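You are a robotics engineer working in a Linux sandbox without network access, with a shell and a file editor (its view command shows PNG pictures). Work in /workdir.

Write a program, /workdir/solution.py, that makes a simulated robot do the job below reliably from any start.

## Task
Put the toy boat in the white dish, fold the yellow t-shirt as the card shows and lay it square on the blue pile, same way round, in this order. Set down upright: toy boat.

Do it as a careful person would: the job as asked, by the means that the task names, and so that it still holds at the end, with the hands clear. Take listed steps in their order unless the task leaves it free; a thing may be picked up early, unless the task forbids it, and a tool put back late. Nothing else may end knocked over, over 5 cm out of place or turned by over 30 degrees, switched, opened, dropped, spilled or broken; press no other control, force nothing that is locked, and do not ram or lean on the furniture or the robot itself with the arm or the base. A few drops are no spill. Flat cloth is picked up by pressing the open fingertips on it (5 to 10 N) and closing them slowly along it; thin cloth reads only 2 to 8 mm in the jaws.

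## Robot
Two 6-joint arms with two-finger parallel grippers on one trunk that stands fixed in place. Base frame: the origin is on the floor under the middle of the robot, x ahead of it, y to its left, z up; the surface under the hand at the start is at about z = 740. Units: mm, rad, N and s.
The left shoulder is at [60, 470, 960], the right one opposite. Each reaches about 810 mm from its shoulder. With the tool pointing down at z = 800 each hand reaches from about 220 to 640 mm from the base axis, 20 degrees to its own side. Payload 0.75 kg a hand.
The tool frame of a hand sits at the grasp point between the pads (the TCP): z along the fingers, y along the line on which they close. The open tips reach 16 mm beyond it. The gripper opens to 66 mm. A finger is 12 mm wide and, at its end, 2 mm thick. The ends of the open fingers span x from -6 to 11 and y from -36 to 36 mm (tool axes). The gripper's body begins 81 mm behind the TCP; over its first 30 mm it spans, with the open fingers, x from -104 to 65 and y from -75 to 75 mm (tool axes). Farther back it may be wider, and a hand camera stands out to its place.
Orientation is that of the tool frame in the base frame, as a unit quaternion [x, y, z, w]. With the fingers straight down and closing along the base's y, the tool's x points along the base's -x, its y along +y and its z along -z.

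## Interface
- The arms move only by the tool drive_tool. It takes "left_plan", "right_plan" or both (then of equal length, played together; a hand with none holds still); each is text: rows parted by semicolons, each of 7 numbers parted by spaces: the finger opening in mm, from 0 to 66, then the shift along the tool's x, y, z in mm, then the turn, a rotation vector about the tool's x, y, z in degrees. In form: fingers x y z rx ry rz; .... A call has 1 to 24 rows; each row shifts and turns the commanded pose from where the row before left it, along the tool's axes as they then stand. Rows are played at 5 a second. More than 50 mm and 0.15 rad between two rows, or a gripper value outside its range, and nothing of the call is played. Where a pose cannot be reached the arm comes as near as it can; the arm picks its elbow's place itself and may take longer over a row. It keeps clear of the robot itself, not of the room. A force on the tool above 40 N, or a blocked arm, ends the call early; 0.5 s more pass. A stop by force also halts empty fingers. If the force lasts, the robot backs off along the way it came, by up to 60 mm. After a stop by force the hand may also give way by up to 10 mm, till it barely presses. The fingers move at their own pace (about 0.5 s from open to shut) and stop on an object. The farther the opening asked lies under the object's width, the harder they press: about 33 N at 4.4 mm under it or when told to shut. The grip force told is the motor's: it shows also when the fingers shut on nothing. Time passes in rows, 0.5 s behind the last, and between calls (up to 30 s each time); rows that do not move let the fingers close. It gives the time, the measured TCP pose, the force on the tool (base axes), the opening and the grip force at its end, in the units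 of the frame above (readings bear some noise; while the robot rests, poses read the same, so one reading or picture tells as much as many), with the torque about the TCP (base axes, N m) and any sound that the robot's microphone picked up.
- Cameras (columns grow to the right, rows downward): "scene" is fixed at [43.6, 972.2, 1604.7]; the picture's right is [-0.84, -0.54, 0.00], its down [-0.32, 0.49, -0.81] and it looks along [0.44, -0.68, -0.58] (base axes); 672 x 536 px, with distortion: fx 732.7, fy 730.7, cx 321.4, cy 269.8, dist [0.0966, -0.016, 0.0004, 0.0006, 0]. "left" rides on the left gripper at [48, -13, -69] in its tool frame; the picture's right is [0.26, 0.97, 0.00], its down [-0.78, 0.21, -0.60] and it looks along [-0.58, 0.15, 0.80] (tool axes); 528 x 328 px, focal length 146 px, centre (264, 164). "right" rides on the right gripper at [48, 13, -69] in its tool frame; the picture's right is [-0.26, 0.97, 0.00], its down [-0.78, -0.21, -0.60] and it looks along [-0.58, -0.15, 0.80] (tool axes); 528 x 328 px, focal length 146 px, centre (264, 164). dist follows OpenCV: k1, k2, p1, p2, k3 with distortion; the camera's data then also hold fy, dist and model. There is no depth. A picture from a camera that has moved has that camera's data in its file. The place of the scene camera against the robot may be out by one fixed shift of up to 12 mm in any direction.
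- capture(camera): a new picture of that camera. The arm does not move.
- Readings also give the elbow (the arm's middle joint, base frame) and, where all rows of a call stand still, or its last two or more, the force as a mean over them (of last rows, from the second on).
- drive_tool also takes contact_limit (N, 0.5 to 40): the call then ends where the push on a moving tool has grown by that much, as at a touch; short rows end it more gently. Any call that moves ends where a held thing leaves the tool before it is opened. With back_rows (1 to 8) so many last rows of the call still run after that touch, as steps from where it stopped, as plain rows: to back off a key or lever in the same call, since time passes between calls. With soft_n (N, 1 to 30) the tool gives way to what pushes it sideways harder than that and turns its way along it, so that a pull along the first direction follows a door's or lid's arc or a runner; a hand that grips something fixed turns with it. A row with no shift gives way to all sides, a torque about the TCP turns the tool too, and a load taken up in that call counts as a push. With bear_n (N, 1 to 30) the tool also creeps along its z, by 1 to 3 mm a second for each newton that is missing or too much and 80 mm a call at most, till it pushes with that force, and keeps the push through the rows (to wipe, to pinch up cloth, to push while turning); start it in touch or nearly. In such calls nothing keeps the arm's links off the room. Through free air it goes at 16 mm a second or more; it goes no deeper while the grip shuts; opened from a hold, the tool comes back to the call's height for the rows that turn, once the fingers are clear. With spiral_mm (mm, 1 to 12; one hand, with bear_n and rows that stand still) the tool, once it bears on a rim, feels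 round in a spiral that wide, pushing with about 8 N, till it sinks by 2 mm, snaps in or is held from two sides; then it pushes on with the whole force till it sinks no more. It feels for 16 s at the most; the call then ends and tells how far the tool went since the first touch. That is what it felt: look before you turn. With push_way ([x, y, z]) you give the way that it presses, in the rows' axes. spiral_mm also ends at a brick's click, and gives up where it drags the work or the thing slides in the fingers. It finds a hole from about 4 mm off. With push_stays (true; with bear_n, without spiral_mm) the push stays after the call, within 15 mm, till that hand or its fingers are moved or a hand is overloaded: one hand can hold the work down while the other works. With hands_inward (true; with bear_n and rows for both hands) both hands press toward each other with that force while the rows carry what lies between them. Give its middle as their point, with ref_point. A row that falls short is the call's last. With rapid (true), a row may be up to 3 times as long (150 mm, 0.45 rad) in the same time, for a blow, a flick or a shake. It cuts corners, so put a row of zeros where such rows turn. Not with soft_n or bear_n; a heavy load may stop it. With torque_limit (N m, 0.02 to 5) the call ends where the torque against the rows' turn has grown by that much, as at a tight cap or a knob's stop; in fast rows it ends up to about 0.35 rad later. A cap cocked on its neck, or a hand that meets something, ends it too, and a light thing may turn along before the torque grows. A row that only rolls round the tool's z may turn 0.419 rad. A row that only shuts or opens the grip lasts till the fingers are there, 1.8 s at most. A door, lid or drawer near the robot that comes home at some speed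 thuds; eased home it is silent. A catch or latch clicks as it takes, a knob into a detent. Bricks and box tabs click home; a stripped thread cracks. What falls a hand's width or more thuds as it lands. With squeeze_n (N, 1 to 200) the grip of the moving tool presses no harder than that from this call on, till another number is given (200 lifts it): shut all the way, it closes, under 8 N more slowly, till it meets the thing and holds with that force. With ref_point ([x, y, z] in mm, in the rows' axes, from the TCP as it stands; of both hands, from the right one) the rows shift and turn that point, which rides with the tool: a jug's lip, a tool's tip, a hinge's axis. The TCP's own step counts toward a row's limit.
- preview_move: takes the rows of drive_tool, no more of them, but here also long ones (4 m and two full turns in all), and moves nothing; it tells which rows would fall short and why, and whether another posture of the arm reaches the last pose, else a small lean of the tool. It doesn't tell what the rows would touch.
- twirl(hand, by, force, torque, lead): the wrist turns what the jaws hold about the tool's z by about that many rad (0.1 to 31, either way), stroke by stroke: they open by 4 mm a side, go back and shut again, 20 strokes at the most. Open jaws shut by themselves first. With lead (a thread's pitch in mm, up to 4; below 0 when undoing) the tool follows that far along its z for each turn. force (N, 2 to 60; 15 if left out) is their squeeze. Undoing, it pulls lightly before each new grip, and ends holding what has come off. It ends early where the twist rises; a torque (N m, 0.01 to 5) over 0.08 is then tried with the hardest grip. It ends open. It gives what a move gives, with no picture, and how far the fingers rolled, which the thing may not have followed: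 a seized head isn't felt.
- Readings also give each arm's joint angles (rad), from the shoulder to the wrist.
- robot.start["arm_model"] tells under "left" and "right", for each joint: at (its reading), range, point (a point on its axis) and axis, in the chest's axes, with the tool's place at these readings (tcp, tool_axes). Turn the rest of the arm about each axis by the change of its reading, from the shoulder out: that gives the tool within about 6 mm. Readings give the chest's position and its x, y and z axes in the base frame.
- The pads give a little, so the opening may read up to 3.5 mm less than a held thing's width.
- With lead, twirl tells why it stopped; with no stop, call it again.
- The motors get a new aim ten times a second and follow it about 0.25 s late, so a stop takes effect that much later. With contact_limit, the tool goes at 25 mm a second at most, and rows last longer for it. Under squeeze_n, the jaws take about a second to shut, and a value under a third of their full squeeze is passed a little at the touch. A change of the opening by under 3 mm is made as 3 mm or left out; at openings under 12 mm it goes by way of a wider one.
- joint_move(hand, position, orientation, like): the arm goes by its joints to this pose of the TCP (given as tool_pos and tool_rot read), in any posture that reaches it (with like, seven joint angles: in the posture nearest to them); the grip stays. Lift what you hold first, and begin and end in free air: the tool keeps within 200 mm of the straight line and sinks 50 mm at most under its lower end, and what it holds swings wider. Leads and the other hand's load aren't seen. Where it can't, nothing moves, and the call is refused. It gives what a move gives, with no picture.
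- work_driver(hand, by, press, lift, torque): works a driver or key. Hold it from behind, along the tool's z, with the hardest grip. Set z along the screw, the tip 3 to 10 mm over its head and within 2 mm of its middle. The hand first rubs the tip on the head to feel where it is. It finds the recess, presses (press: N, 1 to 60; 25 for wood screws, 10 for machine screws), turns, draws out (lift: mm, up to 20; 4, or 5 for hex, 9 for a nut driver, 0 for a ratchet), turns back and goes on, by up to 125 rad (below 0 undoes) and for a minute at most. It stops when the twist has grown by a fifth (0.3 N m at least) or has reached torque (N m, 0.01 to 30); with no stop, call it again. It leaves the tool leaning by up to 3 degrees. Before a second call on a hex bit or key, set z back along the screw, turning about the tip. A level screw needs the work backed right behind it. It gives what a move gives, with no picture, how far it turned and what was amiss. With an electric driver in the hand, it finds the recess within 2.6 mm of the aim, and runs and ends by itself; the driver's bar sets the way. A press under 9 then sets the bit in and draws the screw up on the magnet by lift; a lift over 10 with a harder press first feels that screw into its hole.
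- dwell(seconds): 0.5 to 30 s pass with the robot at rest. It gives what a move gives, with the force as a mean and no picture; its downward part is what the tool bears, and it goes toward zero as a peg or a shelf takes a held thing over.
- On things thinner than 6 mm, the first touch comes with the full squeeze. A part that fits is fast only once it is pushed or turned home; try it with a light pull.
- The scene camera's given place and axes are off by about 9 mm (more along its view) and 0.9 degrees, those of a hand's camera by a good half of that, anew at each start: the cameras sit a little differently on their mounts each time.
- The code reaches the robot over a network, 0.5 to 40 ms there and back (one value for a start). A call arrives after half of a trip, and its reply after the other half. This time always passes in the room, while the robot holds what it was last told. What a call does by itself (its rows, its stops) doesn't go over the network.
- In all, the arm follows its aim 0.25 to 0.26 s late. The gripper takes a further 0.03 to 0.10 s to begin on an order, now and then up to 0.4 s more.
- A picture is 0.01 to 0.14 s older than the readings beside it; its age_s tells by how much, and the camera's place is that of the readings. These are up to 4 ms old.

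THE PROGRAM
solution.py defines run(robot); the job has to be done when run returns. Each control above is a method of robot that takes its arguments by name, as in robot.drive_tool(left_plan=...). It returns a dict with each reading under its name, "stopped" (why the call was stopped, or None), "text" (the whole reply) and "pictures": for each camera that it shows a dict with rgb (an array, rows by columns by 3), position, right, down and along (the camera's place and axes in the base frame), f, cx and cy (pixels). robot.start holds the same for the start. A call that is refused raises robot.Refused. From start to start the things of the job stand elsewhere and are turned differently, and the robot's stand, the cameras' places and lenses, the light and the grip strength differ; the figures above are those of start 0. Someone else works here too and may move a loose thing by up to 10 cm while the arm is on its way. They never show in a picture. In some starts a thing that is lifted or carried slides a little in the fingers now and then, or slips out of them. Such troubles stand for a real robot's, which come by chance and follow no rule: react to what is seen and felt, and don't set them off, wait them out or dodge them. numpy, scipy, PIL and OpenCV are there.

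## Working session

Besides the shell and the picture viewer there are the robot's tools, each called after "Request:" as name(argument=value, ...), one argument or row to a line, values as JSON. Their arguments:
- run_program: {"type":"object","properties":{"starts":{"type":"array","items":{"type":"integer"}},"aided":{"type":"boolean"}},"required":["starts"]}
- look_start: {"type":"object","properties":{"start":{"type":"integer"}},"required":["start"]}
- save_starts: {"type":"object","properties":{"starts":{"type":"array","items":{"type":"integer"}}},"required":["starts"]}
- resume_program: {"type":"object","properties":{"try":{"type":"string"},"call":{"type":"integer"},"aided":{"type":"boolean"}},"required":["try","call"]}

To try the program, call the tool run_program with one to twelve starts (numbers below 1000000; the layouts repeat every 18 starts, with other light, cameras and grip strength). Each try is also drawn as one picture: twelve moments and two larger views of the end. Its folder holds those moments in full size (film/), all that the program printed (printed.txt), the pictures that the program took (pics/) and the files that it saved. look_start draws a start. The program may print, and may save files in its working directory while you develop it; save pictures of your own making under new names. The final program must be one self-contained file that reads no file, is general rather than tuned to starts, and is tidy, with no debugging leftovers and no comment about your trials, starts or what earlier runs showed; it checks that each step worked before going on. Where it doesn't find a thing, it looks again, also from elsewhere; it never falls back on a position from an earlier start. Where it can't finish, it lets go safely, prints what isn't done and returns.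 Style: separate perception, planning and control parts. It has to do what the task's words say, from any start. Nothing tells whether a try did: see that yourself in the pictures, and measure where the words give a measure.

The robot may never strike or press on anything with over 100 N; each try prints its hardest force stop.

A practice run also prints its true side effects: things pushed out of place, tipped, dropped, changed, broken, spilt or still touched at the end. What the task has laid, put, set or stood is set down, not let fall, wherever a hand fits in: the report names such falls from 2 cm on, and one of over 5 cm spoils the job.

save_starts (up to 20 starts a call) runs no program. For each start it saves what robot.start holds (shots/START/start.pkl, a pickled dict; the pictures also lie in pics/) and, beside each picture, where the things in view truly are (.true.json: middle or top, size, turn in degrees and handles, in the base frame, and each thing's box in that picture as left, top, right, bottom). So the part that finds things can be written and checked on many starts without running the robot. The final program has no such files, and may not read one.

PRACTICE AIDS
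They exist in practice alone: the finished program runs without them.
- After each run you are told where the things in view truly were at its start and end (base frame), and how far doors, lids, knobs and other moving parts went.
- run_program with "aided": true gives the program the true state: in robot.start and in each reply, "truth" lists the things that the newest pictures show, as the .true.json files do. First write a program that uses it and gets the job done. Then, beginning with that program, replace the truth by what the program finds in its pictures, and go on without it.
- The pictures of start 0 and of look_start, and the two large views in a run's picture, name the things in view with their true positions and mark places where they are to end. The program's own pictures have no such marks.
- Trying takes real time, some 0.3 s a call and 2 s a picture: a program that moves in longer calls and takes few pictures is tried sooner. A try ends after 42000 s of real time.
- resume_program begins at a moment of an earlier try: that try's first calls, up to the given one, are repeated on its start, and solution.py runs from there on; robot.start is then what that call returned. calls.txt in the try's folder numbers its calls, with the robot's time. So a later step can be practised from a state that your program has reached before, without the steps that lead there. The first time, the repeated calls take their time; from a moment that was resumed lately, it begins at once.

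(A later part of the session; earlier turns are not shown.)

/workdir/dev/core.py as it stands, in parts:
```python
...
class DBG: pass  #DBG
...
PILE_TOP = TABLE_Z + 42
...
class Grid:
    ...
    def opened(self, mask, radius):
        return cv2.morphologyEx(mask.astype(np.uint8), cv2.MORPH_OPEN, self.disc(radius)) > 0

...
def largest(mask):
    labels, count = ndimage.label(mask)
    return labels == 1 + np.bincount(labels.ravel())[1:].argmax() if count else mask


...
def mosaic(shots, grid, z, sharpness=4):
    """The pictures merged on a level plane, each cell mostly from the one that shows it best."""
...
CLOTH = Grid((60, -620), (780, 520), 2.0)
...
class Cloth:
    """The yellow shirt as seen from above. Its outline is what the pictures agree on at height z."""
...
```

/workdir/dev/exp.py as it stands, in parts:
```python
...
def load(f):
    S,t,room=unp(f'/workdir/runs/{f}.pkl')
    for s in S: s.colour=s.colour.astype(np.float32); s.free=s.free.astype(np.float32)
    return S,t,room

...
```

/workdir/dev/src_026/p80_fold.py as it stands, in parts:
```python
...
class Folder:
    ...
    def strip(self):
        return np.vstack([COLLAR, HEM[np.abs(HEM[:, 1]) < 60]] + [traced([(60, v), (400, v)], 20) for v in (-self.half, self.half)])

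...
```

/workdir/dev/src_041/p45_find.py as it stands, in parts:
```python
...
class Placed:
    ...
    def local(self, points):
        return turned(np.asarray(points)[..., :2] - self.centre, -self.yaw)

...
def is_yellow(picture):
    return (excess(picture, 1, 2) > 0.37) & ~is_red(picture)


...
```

View /tmp/m.png

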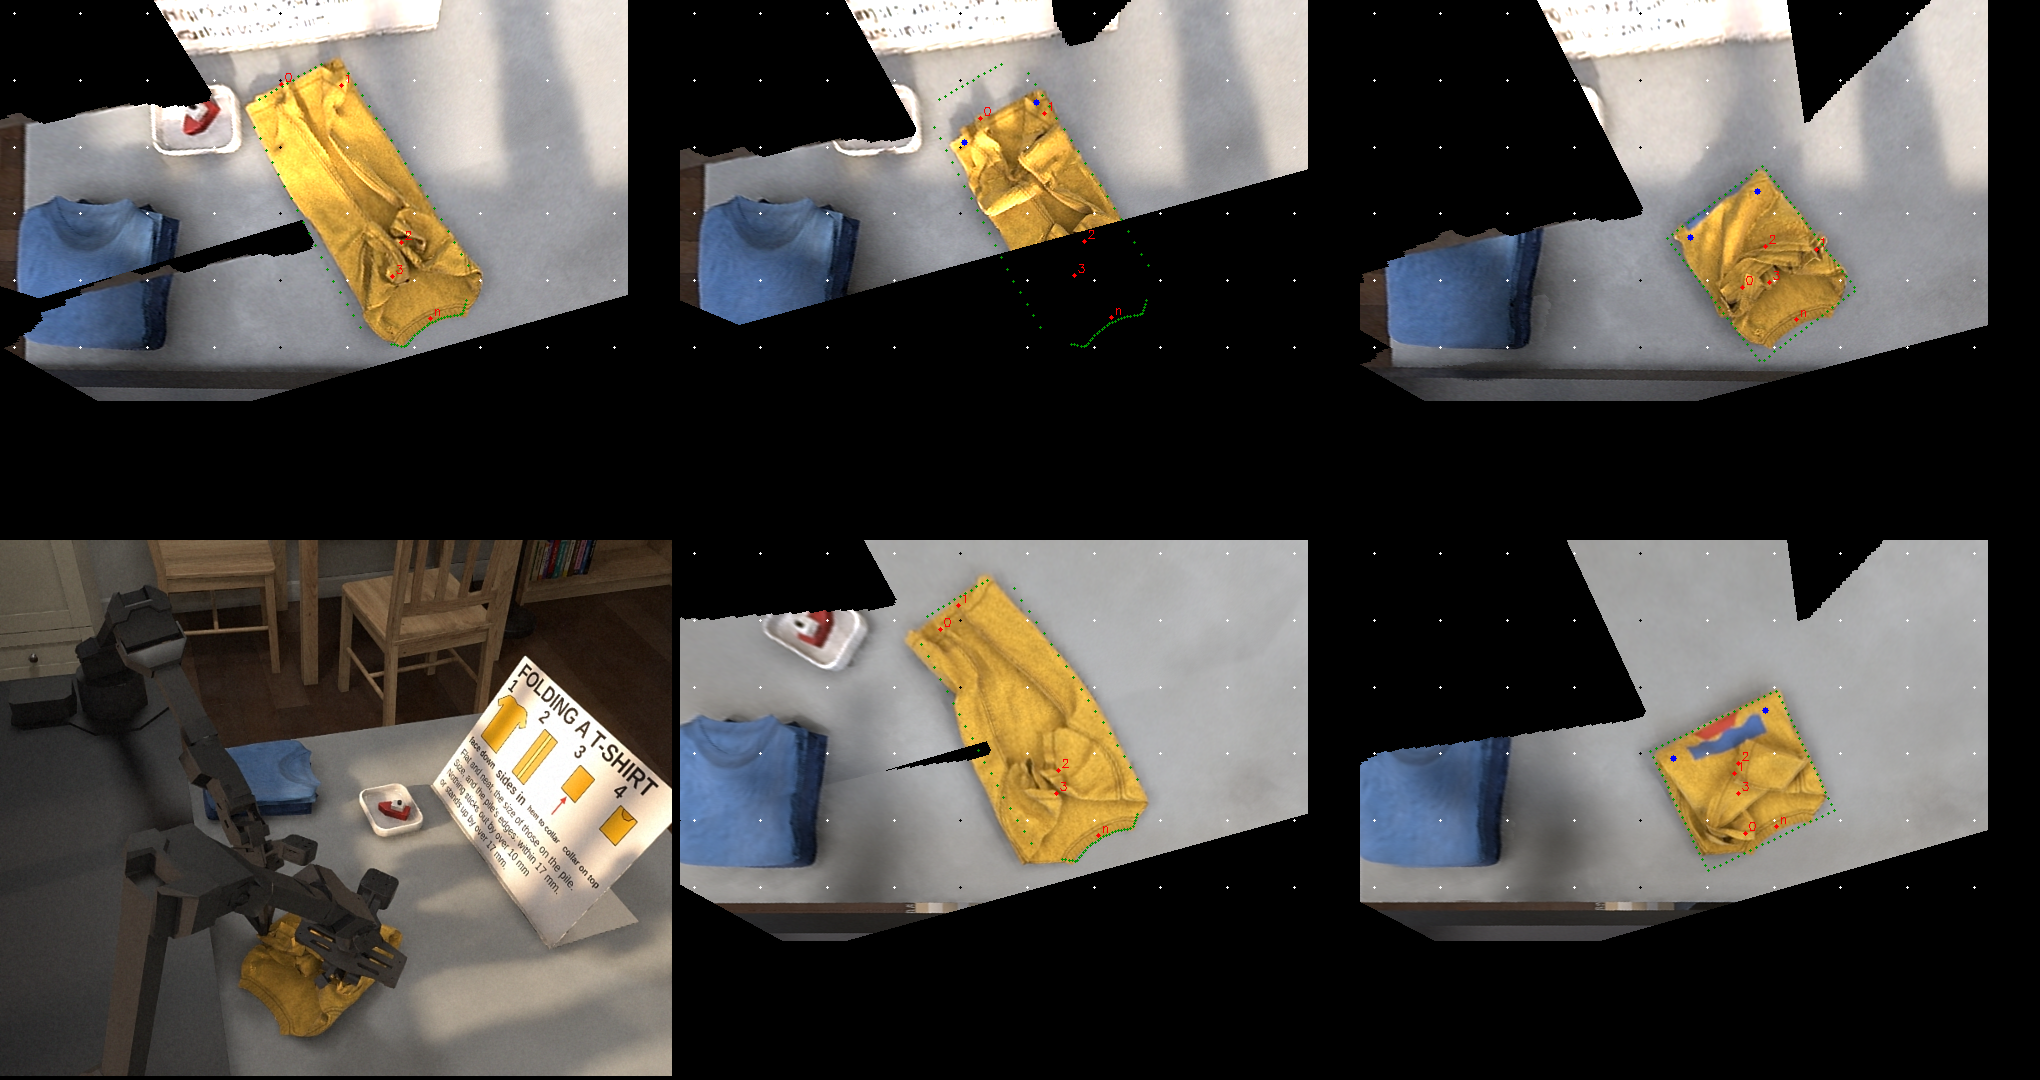

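```bash
cd /workdir/dev; cat > t90.py <<'E'
import glob,re,os
for f in sorted(glob.glob('/workdir/runs/0[34]*_start*/out.txt')):
    L=[re.sub(r'array|np.float64|[()]','',l) for l in open(f)]
    out=[]
    for k,l in enumerate(L):
        if l.startswith('hem [') :
            for m in L[k+1:k+5]:
                if m.lstrip().startswith('shut'):
                    out.append(' '.join('%s:%s/%s'%(a[0][0],a[1],a[2]) for a in re.findall(r"'(left|right)', ([\d.]+), [\d.]+, \[[^\]]*\], \[[^\]]*\], -?\d+, (\d+)",m))+(' F' if 'FIRM' in m else ''))
                else: break
        if l.startswith('fold held'): out.append('|fold '+' '.join(re.findall(r'[\d.]+',l)))
        if l.startswith('package'): out.append('|pk '+re.search(r'size=(\[[^\]]*\] \S+)',l).group(1))
        if l.startswith('  size'): out.append('|'+re.sub(' +',' ',l[l.rfind('['):].strip()))
    if out: print(f.split('/')[3],' '.join(out))
E
python3 t90.py
```

```text
030_start24 |pk [225.9, 199.8] 0.2 |fold 8.4 7.6 |[-80.9 19.9] crease 0.06841518
030_start25 |pk [216.8, 186.5] -5.8 |fold 7.2 7.0 |[-89.5 7.7] crease 0.045222145
030_start26 |pk [215.1, 188.4] 0.3 |fold 8.4 8.0 |[-85.9 11.7] crease 0.058581427
030_start27 |pk [212.4, 192.1] -7.9 |fold 7.7 7.7 |[-88.6 8.5] crease 0.054847717
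030_start28 |pk [207.3, 189.4] -2.4 |fold 5.5 5.5 |[-85. 12.5] crease 0.060216174
030_start32 |pk [206.1, 185.1] 0.3 |fold 7.2 8.1 |[-85.9 15.1] crease 0.06954468
030_start35 |pk [211.6, 191.8] -7.8 |fold 7.7 1.8 |fold 7.7 2.4 |[-58.8 35.5] crease 0.066568576
031_start36 l:2.9/45 r:3.4/38 |pk [222.8, 194.5] -4.5 |fold 7.0 6.8 |[25.1 88.1 57.1 10.7 1.9] l:8.5/31 r:3.4/41 |pk [221.4, 179.2] -6.4 |fold 7.6 8.1 |[42.7 86.7 73.5 23.2 60.6]
031_start37 l:2.7/41 r:2.0/38 |pk [224.1, 188.2] -0.6 |fold 7.5 7.8 |[ 9.4 81.6 37.4 42.1 11.3]
031_start38 l:2.3/45 r:2.3/34 |pk [224.1, 190.5] 1.5 |fold 5.9 6.6 |[ 26.3 130.1 28.3 24. 68.3] l:2.7/41 r:4.3/34 |pk [225.3, 184.2] -4.1 |fold 7.0 9.0 |[14.7 65.4 0.7 26.1 30.5]
031_start41 l:2.9/41 r:2.5/38 |pk [220.1, 177.9] -0.3 |fold 8.3 8.6 |[50.9 83.3 40.6 13.3 65.4]
031_start43 l:2.7/41 r:2.9/38 |pk [224.2, 189.2] -3.8 |fold 7.7 7.4 |[41.6 54.5 2.7 18. 39.2]
031_start47 l:2.7/41 r:3.4/38 |pk [220.7, 203.3] -9.1 |fold 6.8 4.2 |fold 6.8 7.2 |[ 39.9 151.6 75.7 50.2 143.9] l:2.3/45 r:3.0/31 |pk [223.4, 183.6] -2.6 |fold 8.0 7.2 |[ 41.9 59.5 17.9 45.4 108.1]
031_start48 l:2.4/28 r:2.9/48 |pk [222.1, 184.6] -4.5 |fold 7.1 8.0 |[ 21.1 102.3 7.8 38.8 114.1]
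031_start49 l:2.8/41 r:1.9/41 |pk [238.4, 206.9] 1.8 |fold 7.3 4.0 |fold 7.3 8.4 |[59.8 96.4 62.6 57.8 inf] l:0.0/38 r:3.5/38 l:4.5/41 F |pk [224.6, 210.1] -12.5 |fold 6.7 5.6 |[ 98.7 125.4 55.4 36.3 28.4]
031_start50 l:2.0/28 r:3.1/45 |pk [222.4, 187.8] -2.1 |fold 7.4 8.2 |[32.5 60.2 26.1 11.1 24.2]
031_start53 l:2.0/38 r:3.3/41 |pk [220. , 188.6] -6.6 |fold 6.9 9.6 |[10.3 30.8 50.3 18.1 9.7]
031_start57 r:5.9/34
031_start58 l:2.8/34 r:2.5/38 |pk [222.4, 212.1] -0.5 |fold 7.6 7.4 |[76.2 74.8 24.5 35.9 21.8] l:2.1/34 r:3.0/41 |pk [213.2, 181.7] 0.3 |fold 4.8 7.8 |fold 6.9 7.8 |[118.3 123.3 32.2 50.5 5.4]
032_start54 l:2.2/41 r:3.2/31 |pk [218. , 183.5] -5.6 |fold 8.4 8.5 |[30.1 42.7 37.8 25.2 4.9]
032_start59 l:3.0/41 r:4.8/38 |pk [223.8, 179.8] -2.1 |fold 8.2 8.2 |[46.5 45.4 24.6 14.9 26.9]
032_start61 l:3.6/41 r:3.5/34 |pk [211.6, 191.5] -1.0 |fold 7.8 8.6 |[128. 90.6 15.7 16.3 10.8]
032_start63 l:2.2/41 r:3.5/34 |pk [225.6, 204.6] -7.0 |fold 8.0 8.0 |[34.8 30.8 22.2 18.5 29.9]
032_start64 l:2.3/38 r:3.1/31 |pk [223.8, 191.3] -3.1 |fold 7.7 8.1 |[ 4.8 26.9 31.5 25.5 2.2]
032_start65 l:3.0/45 r:0.7/38 r:3.3/28 F
032_start67 l:1.0/41 r:1.9/31 |pk [260.1, 187.6] -8.9
032_start68 l:8.7/31 r:2.8/48 |pk [217.2, 187.9] -3.2 |fold 6.4 7.8 |[74.5 56.6 49.7 42.1 6. ]
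032_start75 l:3.5/41 r:3.0/31 |pk [230.9, 181.6] 0.3 |fold 6.8 7.8 |[57.3 62.3 38.7 23.1 78.1]
033_start71 l:4.1/41 r:3.2/38 |pk [226.8, 192.6] -7.4 |fold 7.6 7.8 |[40.2 63.4 29.6 42.1 93. ]
033_start73 l:4.0/41 r:4.5/38 |pk [226.3, 195.8] -7.7 |fold 7.2 8.6 |[29.2 68.6 32.4 18.6 80.8]
033_start74 l:2.2/38 r:3.2/38 |pk [222.7, 174.5] 2.6 |fold 2.2 8.3 |fold 6.7 8.3 |[63.8 72.8 41.5 33.4 0. ]
033_start78 l:2.0/48 r:2.2/38 |pk [223.6, 188.3] 2.1 |fold 8.2 7.2 |[30.1 66.9 62.1 32.3 6.7]
033_start79 l:0.0/41 r:5.1/28 l:0.0/41 F l:1.9/45 F |pk [207. , 202.2] -11.0 |fold 7.0 5.8 |[60.5 65.9 26.5 39.3 inf]
033_start80 l:2.2/41 r:3.5/38 |pk [220.2, 192.6] -4.6 |fold 6.1 8.0 |[10.5 31.3 36.6 20.5 11. ]
033_start81 l:4.9/41 r:2.8/38 |pk [226.3, 193. ] -5.3 |fold 7.4 9.0 |[14.7 23.1 32.5 30.8 5.9]
033_start83 l:2.3/41 r:4.9/34 |pk [208.8, 189.3] -4.0 |fold 6.7 8.1 |[65.3 38.3 66.7 16.4 73.8]
033_start84 l:2.5/38 r:0.0/45 r:4.0/48 F |pk [194.6, 194.8] 3.7 |fold 6.2 8.0 |[102.9 99.7 63.5 15. 10.6]
033_start87 l:0.0/41 r:3.5/41 l:3.0/38 F |pk [209.8, 190.3] -9.6 |fold 7.8 5.9 |[ 59.3 67. 4.7 61. 232.6]
033_start88 l:1.3/41 r:2.9/48 l:2.9/28 F |pk [210.2, 183.3] -5.1 |fold 6.8 8.6 |[ 45.3 168. 87.4 21.3 63. ]
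034_start101 l:3.0/41 r:5.3/41 |pk [205.4, 187.8] -3.4 |fold 7.1 9.2 |[56.3 55. 9. 14.8 68.2] l:6.2/34 r:6.9/34 |pk [207.3, 193.4] -1.7 |fold 7.4 7.6 |[39.5 50.6 42.4 25.8 52.3]
034_start102 l:2.1/48 r:3.5/31 |pk [199. , 197.3] -6.4 |fold 7.7 7.0 |[21. 24.9 46.3 19.3 13.7] l:3.5/24 r:2.4/48 |pk [202.4, 193.6] -6.6 |fold 7.3 7.3 |[52. 32.1 24.2 13.9 21.9]
034_start104 l:3.5/31 r:2.6/48 |pk [200.5, 196.6] -0.8 |fold 7.1 7.4 |[42.8 75.4 5.1 21.7 14.6]
034_start105 l:3.0/34 r:5.8/31 |pk [204.8, 198.4] -7.1 |fold 4.6 8.5 |fold 6.7 8.5 |[24.6 43. 17.2 23.3 55.5] l:3.1/41 r:3.0/38 |pk [211.6, 202.7] -5.7 |fold 7.1 7.9 |[52.7 33.7 0.5 24.8 18.3]
034_start106 l:2.9/28 r:2.2/41 |pk [213., 183.] -3.0 |fold 8.2 8.2 |[ 43.9 56.9 4.2 23.5 132.2] l:2.2/45 r:3.6/31 |pk [202.4, 180.4] -2.9 |fold 7.1 7.7 |[48.8 49.3 2.2 15.5 45.6]
034_start90 l:3.2/41 r:3.1/34 |pk [200.4, 190.5] -0.3 |fold 8.3 7.6 |[44.6 38. 33.8 34.3 9.3] l:3.4/38 r:4.1/38 |pk [210.1, 188.9] -6.0 |fold 7.9 8.3 |[46.6 60. 58.3 26.9 55. ]
034_start91 l:2.9/41 r:2.2/38 |pk [221.9, 194.8] -5.3 |fold 6.7 7.6 |[34.5 59.5 29.1 23.5 0.3]
034_start93 l:2.1/45 r:2.6/34 |pk [212.5, 184. ] 0.7 |fold 6.5 8.6 |[ 16.5 65.9 38.7 37.9 105.9] l:3.6/41 r:2.3/31 |pk [213.8, 185.4] -1.8 |fold 6.5 8.3 |[24.5 69.4 23.5 9.6 47. ]
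034_start94 l:3.9/38 r:2.1/41 |pk [207.5, 200.9] -4.2 |fold 8.7 7.6
034_start95 l:2.9/38 r:7.1/34 |pk [204.9, 200.1] -4.9 |fold 8.4 3.8 |fold 8.4 10.1 |[10.5 39.9 6.7 33.1 76.4]
034_start97 l:1.1/38 r:3.5/41 l:3.5/41 F |pk [199. , 188.6] -4.2 |fold 7.6 7.3 |[33.5 27.5 15.5 20.9 97.5]
034_start98 l:1.8/41 r:3.1/34 |pk [209.7, 181.5] -5.9 |fold 7.3 7.3 |[25. 61.9 24.2 25.4 50.6] l:2.8/38 r:4.9/38 |pk [207.9, 194.6] -6.8 |fold 7.7 6.6 |[42.2 23.1 10.4 27.9 35.8]
035_start108 l:2.9/38 r:6.2/34 |pk [209. , 205.3] -7.2 |fold 8.4 8.4 |[43.1 31.8 20. 16.6 45.6] |[ 64.5 55.3 14.1 28.2 124.2] |[65.4 59.8 1.9 27.3 43.1] |[82.8 54.7 28.9 33.8 26.3] l:4.0/38 r:7.5/41 |pk [204.8, 204.7] -7.8 |fold 7.9 7.5 |[21.4 43.6 11.5 26.6 42.4]
035_start110 l:3.9/41 r:3.4/41 |pk [199.3, 177.9] -1.0 |fold 6.5 7.5 |[48.7 34.9 51.5 25. 26.2] |[ 43.5 71.2 65.2 25.2 138.7] |[50.7 60.3 49.5 24.1 66.8] |[45.2 36.9 16. 24.6 1.3] l:2.9/38 r:3.1/38 |pk [202.9, 186.4] 3.3 |fold 6.2 8.1 |[ 35.8 61.8 62.1 14.9 105.3] |[45.4 52.3 59.8 17. 17.4]
035_start111 l:2.5/45 r:3.0/28 |pk [207.2, 169.8] 2.4 |fold 8.5 8.8 |[ 97.9 108.5 72.4 19. 15.1] |[ 75.5 114.1 77. 15.8 40.3] |[88.4 98.9 50.4 16.4 34.5]
035_start113 l:3.2/41 r:2.7/31 |pk [199.5, 186.6] -2.4 |fold 6.8 7.3 |[ 69.3 40.2 40.4 14. 125.5] |[ 69.5 39.7 43.3 11.9 136.6] |[70.1 90.1 28.6 35.2 12.8] |[61.3 65. 3.4 23.6 47.6]
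035_start115 l:1.9/41 r:2.5/38 |pk [202.8, 200.8] -2.6 |fold 8.2 8.0 |[48.9 66.1 38.7 25.3 91.9] |[48.3 66.2 37.6 23.7 92.2] |[48.2 65.9 14. 19.9 13.3]
035_start116 l:3.2/38 r:3.2/38 |pk [205.1, 178.8] -0.3 |fold 6.4 7.2 |[ 52.3 68.3 50.6 16.7 126.7] |[ 46.7 68. 52.1 17.1 126.2] |[ 82. 106.6 42.4 31.5 61.1] |[50.1 97.8 7.2 15.9 49.1]
035_start117 l:4.5/41 r:2.8/38 |pk [204.8, 192.5] -7.0 |fold 6.6 7.3 |[ 44.4 38.1 9.1 12.5 135.2] |[ 45.4 37.5 7.4 16.2 136.9] |[61.7 54.6 44.3 26.1 9. ] l:3.1/41 r:2.1/34 |pk [204.4, 194.2] -0.2 |fold 7.3 8.0 |[ 14.8 54.2 90.9 10.7 113.3] |[21.9 31.3 57.6 8.9 8. ]
035_start118 l:1.5/38 r:4.0/38 |pk [209.9, 189.7] -5.1 |fold 6.6 7.7 |[ 17.8 52.9 110.2 15.1 111.4] |[ 18. 52.9 108.4 14.7 59.9] |[24.4 32.4 70.3 13.2 1.8] l:0.0/41 r:3.3/38 l:2.0/38 F |pk [215.3, 195.5] -5.6 |fold 7.0 4.4 |fold 7.0 7.5 |[50.2 81.4 3.9 33.2 48.4] |[52.8 84.3 11.4 28.8 10.6]
035_start121 l:0.0/41 r:3.4/38 l:2.0/41 F |pk [208.8, 207.2] -9.4 |fold 6.1 6.5 |[ 52.6 66.3 26.6 30.1 178.5] |[ 54.1 68.9 31.6 29.1 178.3] |[61.2 78.8 51.7 20.8 1.5]
035_start125 l:2.4/38 r:7.2/41 |pk [219.6, 204.2] 2.7 |fold 8.4 6.8 |[57.9 74.8 60.1 33.9 68.6] |[39.2 77. 76.1 47.6 99.3] |[49.3 70.7 25.8 30.3 1.7]
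036_start126 l:7.2/41 r:2.4/38 |pk [210.1, 186.2] -0.6 |fold 8.4 7.6 |[20.6 23.8 7.4 19.9 45.5] |[17.5 20.8 17.4 30.7 18.4] l:3.2/38 r:3.2/34 |pk [211.4, 181.6] -4.4 |fold 7.6 8.4 |[50.1 43.8 25.7 14. 80.3] |[40.1 32.2 2.4 13.7 19.5]
036_start127 l:4.1/38 r:3.3/38 |pk [210.3, 191.6] -7.7 |fold 7.8 8.1 |[18. 74.7 0.9 24. 38.3] |[23.2 85.2 41.4 18. 33. ] l:2.6/38 r:3.3/41 |pk [212.3, 178.2] -4.4 |fold 6.7 7.0 |[71.8 60.2 40.8 24.6 4.3]
036_start128 l:2.8/38 r:3.4/41 |pk [219.4, 180.5] -1.8 |fold 5.9 8.4 |fold 7.8 8.4 |[ 25.2 41.7 0.7 26.2 105.4] |[21.6 28.2 43.9 34.8 20.6] l:4.0/38 r:3.1/41 |pk [210.6, 199.3] -2.4 |fold 6.5 7.8 |[ 41.9 59.4 47.3 24. 123.3] |[27.1 42.1 3.2 16.6 65.8]
036_start130 l:2.9/34 r:0.0/41 r:4.8/41 F |pk [196.2, 194.8] -0.0 |fold 7.5 8.8 |[52.3 79.6 13.9 35. inf]
036_start131 l:2.5/34 r:3.3/41 |pk [202.6, 196.5] -9.6 |fold 7.6 7.3 |[33.4 23.9 11.2 22.9 36.3] |[21.8 35.2 35.8 10.3 75.5] l:3.4/31 r:3.1/41 |pk [209.6, 203.1] -0.9 |fold 6.9 8.2 |[36.8 48.7 12.1 8.7 12.4]
036_start132 l:2.4/41 r:2.5/38 |pk [215.1, 197.4] -2.6 |fold 4.6 7.9 |fold 7.6 7.9 |[16.1 41.6 22. 23.5 0. ] |[19.3 52. 48. 22.5 52.2] l:5.2/34 r:4.0/38 |pk [208.4, 197.5] -0.5 |fold 6.5 7.9 |[19.6 35.7 5.3 10. 2.8]
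036_start133 l:2.2/34 r:3.4/41 |pk [202.1, 191.9] -6.7 |fold 7.6 6.4 |[37.3 30. 25.3 35.7 23.5] |[ 36.1 83.5 117. 34.7 inf]
036_start137 l:3.3/41 r:4.8/34 |pk [212.5, 182. ] 1.7 |fold 7.4 8.5 |[ 37.2 42.3 27.2 20.4 111.4] |[23.9 30. 3.1 21.8 29.5] l:3.0/38 r:7.8/38 |pk [218. , 181.2] 0.1 |fold 7.4 7.8 |[24. 24.7 15.7 30.5 22.7]
036_start138 l:3.2/41 r:3.5/28 |pk [216.2, 193.6] -3.9 |fold 7.0 7.8 |[34.6 37.4 35.7 18.1 23.9] |[24.9 37.4 13. 23.7 9. ] l:3.8/38 r:3.0/31 |pk [218.3, 199.5] 0.1 |fold 7.3 8.4 |[37.4 55.6 29.5 33.4 42.2]
036_start140 l:5.7/34 r:2.5/41 |pk [205.9, 191.3] 1.9 |fold 8.0 7.1 |[80.1 60.8 59.3 26.7 43.4] |[65.4 50.1 32.2 30.4 16. ] l:8.0/31 r:2.9/41 |pk [217.1, 189.9] 4.2 |fold 7.8 8.0 |[88.2 61.6 46.2 21.2 31.5]
036_start141 l:1.9/41 r:2.5/38 |pk [224.5, 194.1] -5.7 |fold 6.8 7.8 |[30.5 38. 36.7 23.8 34.8] |[56.8 64.7 0.5 9.4 26. ] l:2.2/41 r:3.1/38 |pk [210.8, 191.6] -5.8 |fold 7.1 8.4 |[16.5 26.1 32.4 18.7 9.3]
036_start142 l:2.3/45 r:3.0/34 |pk [202.6, 177.8] 0.8 |fold 7.6 7.2 |[67.3 41.6 6.7 24.6 55.2] |[76.5 41.2 38.7 12.8 23.5] l:2.3/45 r:3.4/31 |pk [210. , 185.4] 0.9 |fold 7.2 7.6 |[41.6 54.1 78.7 30.8 84.3] |[26.6 35.5 81.3 26.9 19.3]
038_start148 |pk [208.1, 198. ] -9.8 |fold 6.5 8.0
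039_start148 |pk [207.1, 197.1] -9.9 |fold 7.2 8.7
040_start148 |pk [208.2, 197.1] -9.9 |fold 6.5 8.0 |[ 50.6 58.5 82. 58.6 130.5] |[ 38.3 73.3 1.5 106.4 7.9]
042_start169 l:3.8/38 r:3.6/41 |pk [205.2, 202. ] -6.9 |fold 7.8 7.3 |[39.2 38.6 20.6 32.4 23.3]
042_start170 l:5.8/38 r:3.5/38 |pk [200.5, 193.1] -4.5 |fold 7.7 8.6 |[25.7 31.4 49. 36.9 inf]
042_start171 l:7.7/38 r:5.4/41 |pk [198.9, 210.2] -5.2 |fold 7.4 9.0 |[91.6 57.9 31.9 25.6 74. ] |[106.8 91.6 32.6 33.3 16.1]
042_start173 l:3.5/38 r:4.3/31 |pk [197.3, 193.9] -4.2 |fold 8.9 8.4 |[54.3 73.6 6.7 37. 41.7]
042_start175 l:2.8/38 r:3.0/31 |pk [202.8, 202.8] -3.6 |fold 8.3 7.8 |[61.7 44.2 25.6 28.7 26.5]
042_start176 l:5.9/41 r:3.2/41 l:3.2/34 r:0.0/38 r:4.0/41 F |pk [215.6, 198.5] 4.9 |fold 7.3 7.5 |[25.3 42.1 50.9 33.2 41.2]
042_start179 l:3.1/38 r:3.4/31 |pk [203.6, 189.5] -2.6 |fold 7.0 7.5 |[23.8 23.3 6.7 39. 0.1]
042_start183 l:2.0/38 r:2.0/28 l:2.5/41 r:1.7/10 |pk [232.7, 180.7] 7.3 |fold 2.2 8.7 |fold 4.2 8.7 |fold 2.5 8.7 |[102.9 121.6 22.5 156. inf]
042_start184 l:6.0/34 r:2.1/41 |pk [205.1, 201.9] 0.0 |fold 7.7 8.1 |[38. 31.1 14.3 69.6 29.7]
042_start185 l:4.2/41 r:3.4/41 |pk [200.2, 201. ] -2.2 |fold 8.4 8.3 |[36.5 47.6 51.9 37.2 43.4]
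042_start202 l:4.2/41 r:4.1/7 |pk [288.6, 216.9] 23.7
042_start220 l:8.8/38 r:3.1/45 l:3.3/41 r:0.0/24 r:4.2/34 F |pk [201.4, 212.8] -1.8 |fold 7.0 7.9 |[ 40.9 57.6 34.4 68.9 152.6] |[50.1 65.7 37.4 67. 37.8]
```

```bash
cd /workdir/dev; cat src/p40_see.py; grep -n "emblem" src/*.py exp.py; cat exp.py | head -150
```

```text
# ======================================================================================
# Perception: views from above
# ======================================================================================

def clear_of_fingers(shots):
    """The part of a hand camera's picture that its open fingers leave free."""
    stack = np.array([cv2.blur(shot.rgb, (3, 3)) for shot in shots]).astype(int)
    level = stack.max(axis=3)
    black = (level < 90) & (level - stack.min(axis=3) < 12 + level // 8)
    fingers = (black.mean(axis=0) > 0.7).astype(np.uint8)
    fingers[:70] = 0
    fingers = cv2.dilate(cv2.morphologyEx(fingers, cv2.MORPH_OPEN, np.ones((3, 3))), np.ones((11, 11)))
    return np.cumsum(fingers, axis=0) == 0


class Grid:
    """Square cells over a part of the table; rows run along x, columns along y."""

    def __init__(self, low, high, cell):
        self.low, self.cell = np.array(low, float), cell
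        self.shape = tuple(np.ceil((np.array(high) - self.low) / cell).astype(int) + 1)
        self.xy = self.low + np.moveaxis(np.indices(self.shape), 0, -1) * cell

    @classmethod
    def around(cls, centre, radius, cell):
        return cls(np.asarray(centre)[:2] - radius, np.asarray(centre)[:2] + radius, cell)

    def sample(self, values, points, outside=0.0):
        index = (np.asarray(points, float)[..., :2] - self.low) / self.cell
        flat = ndimage.map_coordinates(np.asarray(values, np.float32), index.reshape(-1, 2).T, order=1, cval=outside)
        return flat.reshape(index.shape[:-1])

    def fill(self, polygon):
        mask = np.zeros(self.shape, np.uint8)
        corners = np.round((np.asarray(polygon)[:, 1::-1] - self.low[::-1]) / self.cell * 16).astype(np.int32)
        return cv2.fillPoly(mask, [corners], 1, shift=4) > 0

    def depth(self, mask):
        """Distance to the mask's outline: positive inside it, negative outside."""
        inner, outer = (cv2.distanceTransform(m.astype(np.uint8), cv2.DIST_L2, 0) for m in (mask, ~mask))
        return np.clip((inner - outer + np.where(mask, -0.5, 0.5)) * self.cell, -2000, 2000)

    def disc(self, radius):
        size = 2 * int(round(radius / self.cell)) + 1
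        return cv2.getStructuringElement(cv2.MORPH_ELLIPSE, (size, size))

    def opened(self, mask, radius):
        return cv2.morphologyEx(mask.astype(np.uint8), cv2.MORPH_OPEN, self.disc(radius)) > 0

    def closed(self, mask, radius):
        return cv2.morphologyEx(mask.astype(np.uint8), cv2.MORPH_CLOSE, self.disc(radius)) > 0

    def area(self, mask):
        return mask.sum() * self.cell ** 2


def largest(mask):
    labels, count = ndimage.label(mask)
    return labels == 1 + np.bincount(labels.ravel())[1:].argmax() if count else mask


def flatten(shot, grid, z):
    """A picture laid onto the level plane at z, and how well it shows each cell (0: not at all)."""
    points = at_height(grid.xy, z)
    pixels = shot.project(points).astype(np.float32)
    picture = cv2.remap(shot.colour, pixels, None, cv2.INTER_CUBIC)
    seen = cv2.remap(shot.free, pixels, None, cv2.INTER_LINEAR)
    sight = shot.position - points
    steepness = np.maximum(sight[..., 2], 0) / norm(sight)
    return picture, (seen * steepness ** 4 * (300 / norm(sight)) ** 2).astype(np.float32)


def mosaic(shots, grid, z, sharpness=4):
    """The pictures merged on a level plane, each cell mostly from the one that shows it best."""
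    total, weights = np.zeros(grid.shape + (3,)), np.zeros(grid.shape)
    for shot in shots:
        picture, quality = flatten(shot, grid, z)
        weight = quality.astype(float) ** sharpness
        total += picture * weight[..., None]
        weights += weight
    return (total / np.maximum(weights, 1e-300)[..., None]).astype(np.float32), weights ** (1 / sharpness)


def table_colour(rgb, free):
    """The commonest bright and nearly neutral colour in a picture."""
    pixels = rgb[free].astype(float)[::7] + 1
    top = pixels.max(axis=1)
    pale = pixels[(top > 60) & (top - pixels.min(axis=1) < 0.3 * top)]
    return np.median(pale, axis=0) if len(pale) > 300 else None


class Eyes:
    """Takes calibrated pictures whose colours are scaled so that the table is near (1, 1, 1)."""

    def __init__(self, arms, shots, errors):
        self.arms, self.errors = arms, errors
        self.free, self.tint = {}, {}
        for hand in HANDS:
            own = [shot for shot in shots if shot.hand == hand]
            clear = clear_of_fingers(own)
            inside = cv2.distanceTransform(np.pad(clear, 1).astype(np.uint8), cv2.DIST_L2, 3)[1:-1, 1:-1]
            self.free[hand] = np.clip((inside - 2) / 14, 0, 1)
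            colours = [table_colour(shot.rgb, clear) for shot in own]
            self.tint[hand] = np.median([c for c in colours if c is not None], axis=0)
        for shot in shots:
            self.develop(shot)

    def develop(self, shot):
        shot.colour = (shot.rgb / self.tint[shot.hand]).astype(np.float32)
        level = shot.colour.max(axis=2)
        black = (level < 0.42) & (level - shot.colour.min(axis=2) < 0.06 + 0.15 * level)
        black = cv2.dilate(cv2.morphologyEx(black.astype(np.uint8), cv2.MORPH_OPEN, np.ones((5, 5))), np.ones((5, 5)))
        shot.free = self.free[shot.hand] * np.where(black, 0.05, 1).astype(np.float32)
        return shot.place(self.errors[shot.hand])

    def shoot(self, hand):
        return self.develop(self.arms.capture(hand))


src/p47_shirt.py:123:        self.emblem = CLOTH.xy[largest(is_red(picture) & own & (self.depth_map > -25) & (self.shade > -2.5))]
src/p55_clothplan.py:255:    front_up = collar is not None and len(cloth.emblem) > 20 and package.local(cloth.emblem)[:, 0].mean() < 0
import sys; sys.path.insert(0,'/workdir/dev')
from harness import *
from core import *
from viz import *
import traceback,core
class _Room:
    def __new__(c,*a): return Room(*(a[:3]+a[-1:]))
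class _U(pickle.Unpickler):
    def find_class(s,m,n): return _Room if n=='Room' else super().find_class(m,n)
def unp(f): return _U(open(f,'rb')).load()
WORK=Grid((120,-460),(720,480),1.25)
def overview(B,R,tag,c=-140,z=745):
    S=[]
    for x in (250,490):
        S+=B.look({'left':np.array([x,c+150,z]),'right':np.array([x,c-150,z])},400,0.0)
    save(B,R,tag,S,z); return S
def save(B,R,tag,S,z=745):
    m,q=mosaic(S,WORK,z); im=top(m,scale=170); axes(im,WORK); t=R.truth.get('yellow t-shirt')
    if t:
        for i,p in enumerate(t['own_corners']): dot(im,WORK,p,t=str(i))
        dot(im,WORK,t['neck'],t='n')
    cv2.imwrite(f'm_{tag}.png',im)
    slim=[]
    for s in S:
        import copy; s=copy.copy(s); s.colour=s.colour.astype(np.float16); s.free=s.free.astype(np.float16); slim.append(s)
    pickle.dump((slim,t,B.room),open(f's_{tag}.pkl','wb'))
    R.say(tag,{k:v for k,v in (t or {}).items() if k not in('box','name','corners')})
def scene(R,tag):
    p=R.capture(camera='scene')['pictures']['scene']; cv2.imwrite(f'v_{tag}.png',np.asarray(p['rgb'])[...,::-1])
def prefix(robot,boat=True):
    R=Spy(robot); B=Bench(R); S=B.survey(); pickle.dump(B.dump+(R.truth,),open('survey.pkl','wb')); R.say('surveyed')
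    pickle.dump((B.eyes.errors,B.eyes.free,B.eyes.tint,B.room),open('bench.pkl','wb'))
    if boat:
        try: BoatJob(B,S).run()
        except Exception: traceback.print_exc(file=sys.stdout)
        R.say('boat done',R.truth.get('toy boat'))
    return R,B,S
def keys(R):
    t=R.truth['yellow t-shirt']; return np.array(t['own_corners']),np.array(t['neck']),np.array(t['centre'])

def resumed(robot,src):
    R=Spy(robot); R.start=R.dwell(seconds=0.5); B=Bench(R)
    E,free,tint,B.room=unp(f'/workdir/runs/{src}/bench.pkl'); pickle.dump((E,free,tint,B.room),open('bench.pkl','wb'))
    B.arms.set_offsets({h:E[h][:6] for h in HANDS}); ey=Eyes.__new__(Eyes); ey.arms,ey.errors,ey.free,ey.tint=B.arms,E,free,tint; B.eyes=ey
    R.capture(camera='left'); R.capture(camera='right')
    return R,B,ClothHands(B)
def two(x,y,s,z): return {'left':np.array([x,y+s/2,z],float),'right':np.array([x,y-s/2,z],float)}
def arc(C,ends,height,step=22,n=6,zend=752):
    t=C.tips(); L=[]
    for a in np.linspace(0,np.pi,n+1)[1:]:
        L.append(C.leg({h:at_height(t[h][:2]+(ends[h][:2]-t[h][:2])*(1-np.cos(a))/2,745+(zend-745)*min(1,2*a/np.pi)+(height[h] if isinstance(height,dict) else height)*np.sin(a)) for h in ends},step))
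    return L
def near(B,R,tag,p=(400,-150),hand='right'):
    S=B.look({hand:np.array([p[0]-110,p[1],745.])},400,0.0)+B.look({hand:np.array([p[0]+110,p[1],745.])},400,0.0); save(B,R,tag,S); return S
def ymask(S,grid=WORK,z=748):
    m,q=mosaic(S,grid,z); return ndimage.binary_fill_holes(largest(grid.closed(grid.opened(is_yellow(m)&(q>0),3),4)))
def one(B,R,tag,p,d=330,hand='right',z=748):
    S=B.look({hand:at_height(p,745.)},d,0.0); save(B,R,tag,S,z); return S
V=lambda *a: np.array(a,float)
RUN=int(os.getcwd().split('/')[-1].split('_')[0]) if '_start' in os.getcwd() else 0
def show(R,tag,cl,S,B,marks=(),lines=()):
    G=Grid((120,-520),(720,420),1.5) if 'pile' not in tag and len(tag)!=2 else Grid(B.room.pile.centre-(160,250),B.room.pile.centre+(160,250),0.8); m,q=mosaic(S,G,cl.z if hasattr(cl,'z') else 750); im=top(m,scale=170); axes(im,G); t=R.truth.get('yellow t-shirt')
    if t:
        for i,p in enumerate(t['own_corners']): dot(im,G,p,t=str(i))
        dot(im,G,t['neck'],t='n')
    for p in marks: dot(im,G,p,(255,0,0),3)
    for L in lines:
        for p in L: dot(im,G,p,(0,150,0),1)
    cv2.imwrite(f'm_{tag}.png',im); import copy; slim=[]
    for s in S:
        s=copy.copy(s); s.colour=s.colour.astype(np.float16); s.free=s.free.astype(np.float16); slim.append(s)
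    pickle.dump((slim,t,B.room),open(f's_{tag}.pkl','wb'))
    R.say(tag,*[(t or {}).get(k) for k in('own_corners','neck','top_z')])
def load(f):
    S,t,room=unp(f'/workdir/runs/{f}.pkl')
    for s in S: s.colour=s.colour.astype(np.float32); s.free=s.free.astype(np.float32)
    return S,t,room

def hook(R,B):
    n=[0]
    def sh(tag,cl,marks=(),lines=()):
        n[0]+=1; show(R,f'{n[0]:02d}{tag}',cl,cl.shots,B,marks,lines)
    def sc(tag):
        n[0]+=1; scene(R,f'{n[0]:02d}{tag}'); t=R.truth.get('yellow t-shirt') or {}
        R.say(tag,t.get('own_corners'),t.get('neck'),*[B.arms.tip(h) for h in HANDS],list(B.arms.opening.values()))
    def hs(tag):
        S=[B.eyes.shoot(h) for h in HANDS]; pickle.dump((S,R.truth.get('yellow t-shirt'),B.room),open(f'h_{tag}.pkl','wb'))
    DBG.show=sh; DBG.scene=sc; DBG.R=R; DBG.hands=hs
def stereo(R,B,tag='st'):
    p=B.room.pile; S=[]
    for u,v,dyaw in ((-70,60,0),(-70,-60,0),(0,0,0),(-110,0,0)):
        S+=B.look({'left':at_height(p.world((u,v)),800.)},290,p.yaw+dyaw)
    show(R,tag,None,S,B); R.say('pile',R.truth.get('folded blue t-shirt'))

def whole(robot,attempts=1,variant=None,stop=None,force=(),real=1e9):
    R=Spy(robot); R.limit=real; n=[0]
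    def judge(share,flaw):
        n[0]+=1; R.say('JUDGE',n[0],round(share,2),flaw)
        if n[0]>=attempts: core.PATIENCE_S=1.
        return 9. if n[0]==1 and R.no in force else share
    DBG.judge=judge; DBG.R=R; DBG.variant=R.no%3 if variant is None else variant; DBG.lift_first=R.no%2
    def surveyed():
        B=DBG.bench; hook(R,B); pickle.dump((B.eyes.errors,B.eyes.free,B.eyes.tint,B.room),open('bench.pkl','wb')); R.say('surveyed',B.room.pile,R.truth.get('folded blue t-shirt'))
    DBG.surveyed=surveyed; DBG.trace=lambda: traceback.print_exc(file=sys.stdout)
    if stop: core.fold_and_stack=stop
    try: core.run(R)
    except Exception: traceback.print_exc(file=sys.stdout)
    try:
        B=DBG.bench
        if not stop: stereo(R,B); B.withdraw()
    except Exception: traceback.print_exc(file=sys.stdout)
    R.say('end',R.truth.get('toy boat'))

def letgo(K,pile):
    hands,arms=K.hands,K.arms; g=dict(arms.goal)
    def at(u,z): return {h:moved(g[h],at_height(turned((u,0),pile.yaw),z)) for h in HANDS}
    room=min(tip_of(g[h])[0] for h in HANDS)-212
    if DBG.variant==1: arms.move(Leg(grips=dict.fromkeys(HANDS,24.)),Leg(),Leg(at(-14,6),step=15),Leg(at(-min(45,room),9),step=15))
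    else: arms.move(Leg(grips=dict.fromkeys(HANDS,24.)),Leg(),Leg(at(-20,2),dict.fromkeys(HANDS,60.),step=10),Leg(at(-min(30,room),10),step=10))
    hands.release(opening=arms.grip['left'])
def after(K):
    B,arms,R=K.bench,K.arms,DBG.R; p=B.room.pile; ax=tool_axes(p.yaw)
    P=lambda u,v,z: {'left':tip_pose(at_height(p.world((u,v)),PILE_TOP+z),ax)}
    stereo(R,B,'sa')
    B.travel(P(0,40,80),{'left':40.})
    for u in (10,-35,-80):
        for v in (40,-40):
            arms.move(Leg(P(u,v,60)),Leg(P(u,v,8),step=20),Leg()); print('pat',p.local(arms.tip('left'))-(u,v),arms.tip('left')[2]-PILE_TOP,arms.force['left'])
            arms.move(Leg(P(u,v,60),step=30))
    stereo(R,B,'sb')
    B.travel(P(-20,35,80),{'left':50.})
    for v in (38,-38):
        end=max(-122,214-p.centre[0]+10)
        arms.move(Leg(P(-45,v,60)),Leg(P(-45,v,25),step=20),Leg(P(end,v,25),step=12),Leg()); print('stroke',p.local(arms.tip('left')),arms.tip('left')[2]-PILE_TOP)
        arms.move(Leg(P(end,v,65),step=30))
    stereo(R,B,'sc')
DBG.letgo=letgo; DBG.after=after

def trial(K,c):
    DBG.ahead=(0,-0.4,0.3)[DBG.R.no%3]
    if getattr(K,'tried',0) or not DBG.trial or c is None: return
    K.tried=1; v=K.bench.room.pile.local(c)[1]; print('TRIAL',v,DBG.ahead); K.draw_collar(c,-np.copysign(21,v)); return True
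def _round(S):
    S.n=getattr(S,'n',0)+1
    if S.n>DBG.rounds: raise Trouble('dev round limit')
DBG.neaten=trial; DBG.trial=False; DBG.round=_round; DBG.rounds=99
def states(pat=''):
    import glob,re
    for f in sorted(glob.glob('/workdir/dev/st/*.pkl')):
        k=os.path.basename(f)[:-4].replace('+','/')
```

```bash
cd /workdir/dev; grep -n "def is_" -A5 src/p45_find.py | head -50; cat > t91.py <<'E'
from exp import *
import glob
DBG.show=lambda *a:None
for f in sorted(glob.glob('/workdir/runs/0[34]*/s_*pile.pkl'))[-45:]:
    k=f[14:-4]; S,t,room=load(k)
    try: c=Cloth(S,room,PILE_TOP+16)
    except Exception as e: print(k,e); continue
    pic=mosaic(S,CLOTH,PILE_TOP+16)[0]
    pr=largest(CLOTH.opened(~is_yellow(pic)&(c.depth_map>4)&(c.shade>-2.5),2))
    print(k,len(c.emblem),pr.sum(),np.round(room.pile.local(CLOTH.xy[pr]).mean(0)) if pr.any() else None)
E
python3 t91.py
```

```text
49:def is_red(picture):
50-    return excess(picture, 0, 1) > 0.45
51-
52-
53:def is_blue(picture):
54-    return excess(picture, 2, 0) > 0.3
55-
56-
57:def is_yellow(picture):
58-    return (excess(picture, 1, 2) > 0.37) & ~is_red(picture)
59-
60-
61-def blobs(mask):
62-    labels, count = ndimage.label(mask)
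036_start132/s_15pile 232 623 [-69.   4.]
036_start132/s_32pile 223 659 [-44.   7.]
036_start133/s_13pile 29 0 None
036_start133/s_14pile 0 0 None
036_start133/s_15pile 0 0 None
036_start137/s_13pile 235 628 [-65.  16.]
036_start137/s_14pile 234 613 [-65.  14.]
036_start137/s_15pile 234 619 [-69.  17.]
036_start137/s_31pile 245 589 [-51.   8.]
036_start138/s_13pile 245 621 [-61. -14.]
036_start138/s_14pile 248 621 [-62. -14.]
036_start138/s_15pile 249 630 [-68.  -9.]
036_start138/s_34pile 243 603 [-52. -14.]
036_start140/s_13pile 235 641 [-55.  10.]
036_start140/s_14pile 221 633 [-56.  18.]
036_start140/s_15pile 222 635 [-67.  14.]
036_start140/s_42pile 214 630 [-50.   8.]
036_start141/s_13pile 189 591 [-54.   4.]
036_start141/s_14pile 197 700 [-105.  -10.]
036_start141/s_15pile 192 583 [-59.   1.]
036_start141/s_29pile 218 626 [-65.  -4.]
036_start142/s_13pile 151 675 [-76.  16.]
036_start142/s_14pile 151 676 [-76.  16.]
036_start142/s_15pile 152 669 [-75.  12.]
036_start142/s_35pile 244 659 [-55.   2.]
036_start142/s_36pile 234 654 [-57.   9.]
038_start148/s_10pile 218 590 [-44.  18.]
038_start148/s_11pile 230 633 [-64.   9.]
039_start148/s_10pile 209 557 [-41.  15.]
040_start148/s_03pile 219 534 [-34.  22.]
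040_start148/s_04pile 242 639 [-57.  12.]
040_start148/s_05pile 218 573 [-49.  -3.]
042_start169/s_14pile 119 793 [-71.   2.]
042_start170/s_13pile 13 0 None
042_start171/s_16pile 212 656 [-74.  -6.]
042_start171/s_17pile 199 569 [-67.   6.]
042_start173/s_13pile 37 0 None
042_start175/s_13pile 248 640 [-62.  -1.]
042_start176/s_14pile 221 646 [-55.  -1.]
042_start179/s_13pile 179 627 [-68.  -7.]
042_start183/s_14pile 15 0 None
042_start184/s_13pile 238 366 [-53.  16.]
042_start185/s_13pile 37 0 None
042_start220/s_14pile 221 619 [-66. -11.]
042_start220/s_15pile 212 600 [-68.  -7.]
```

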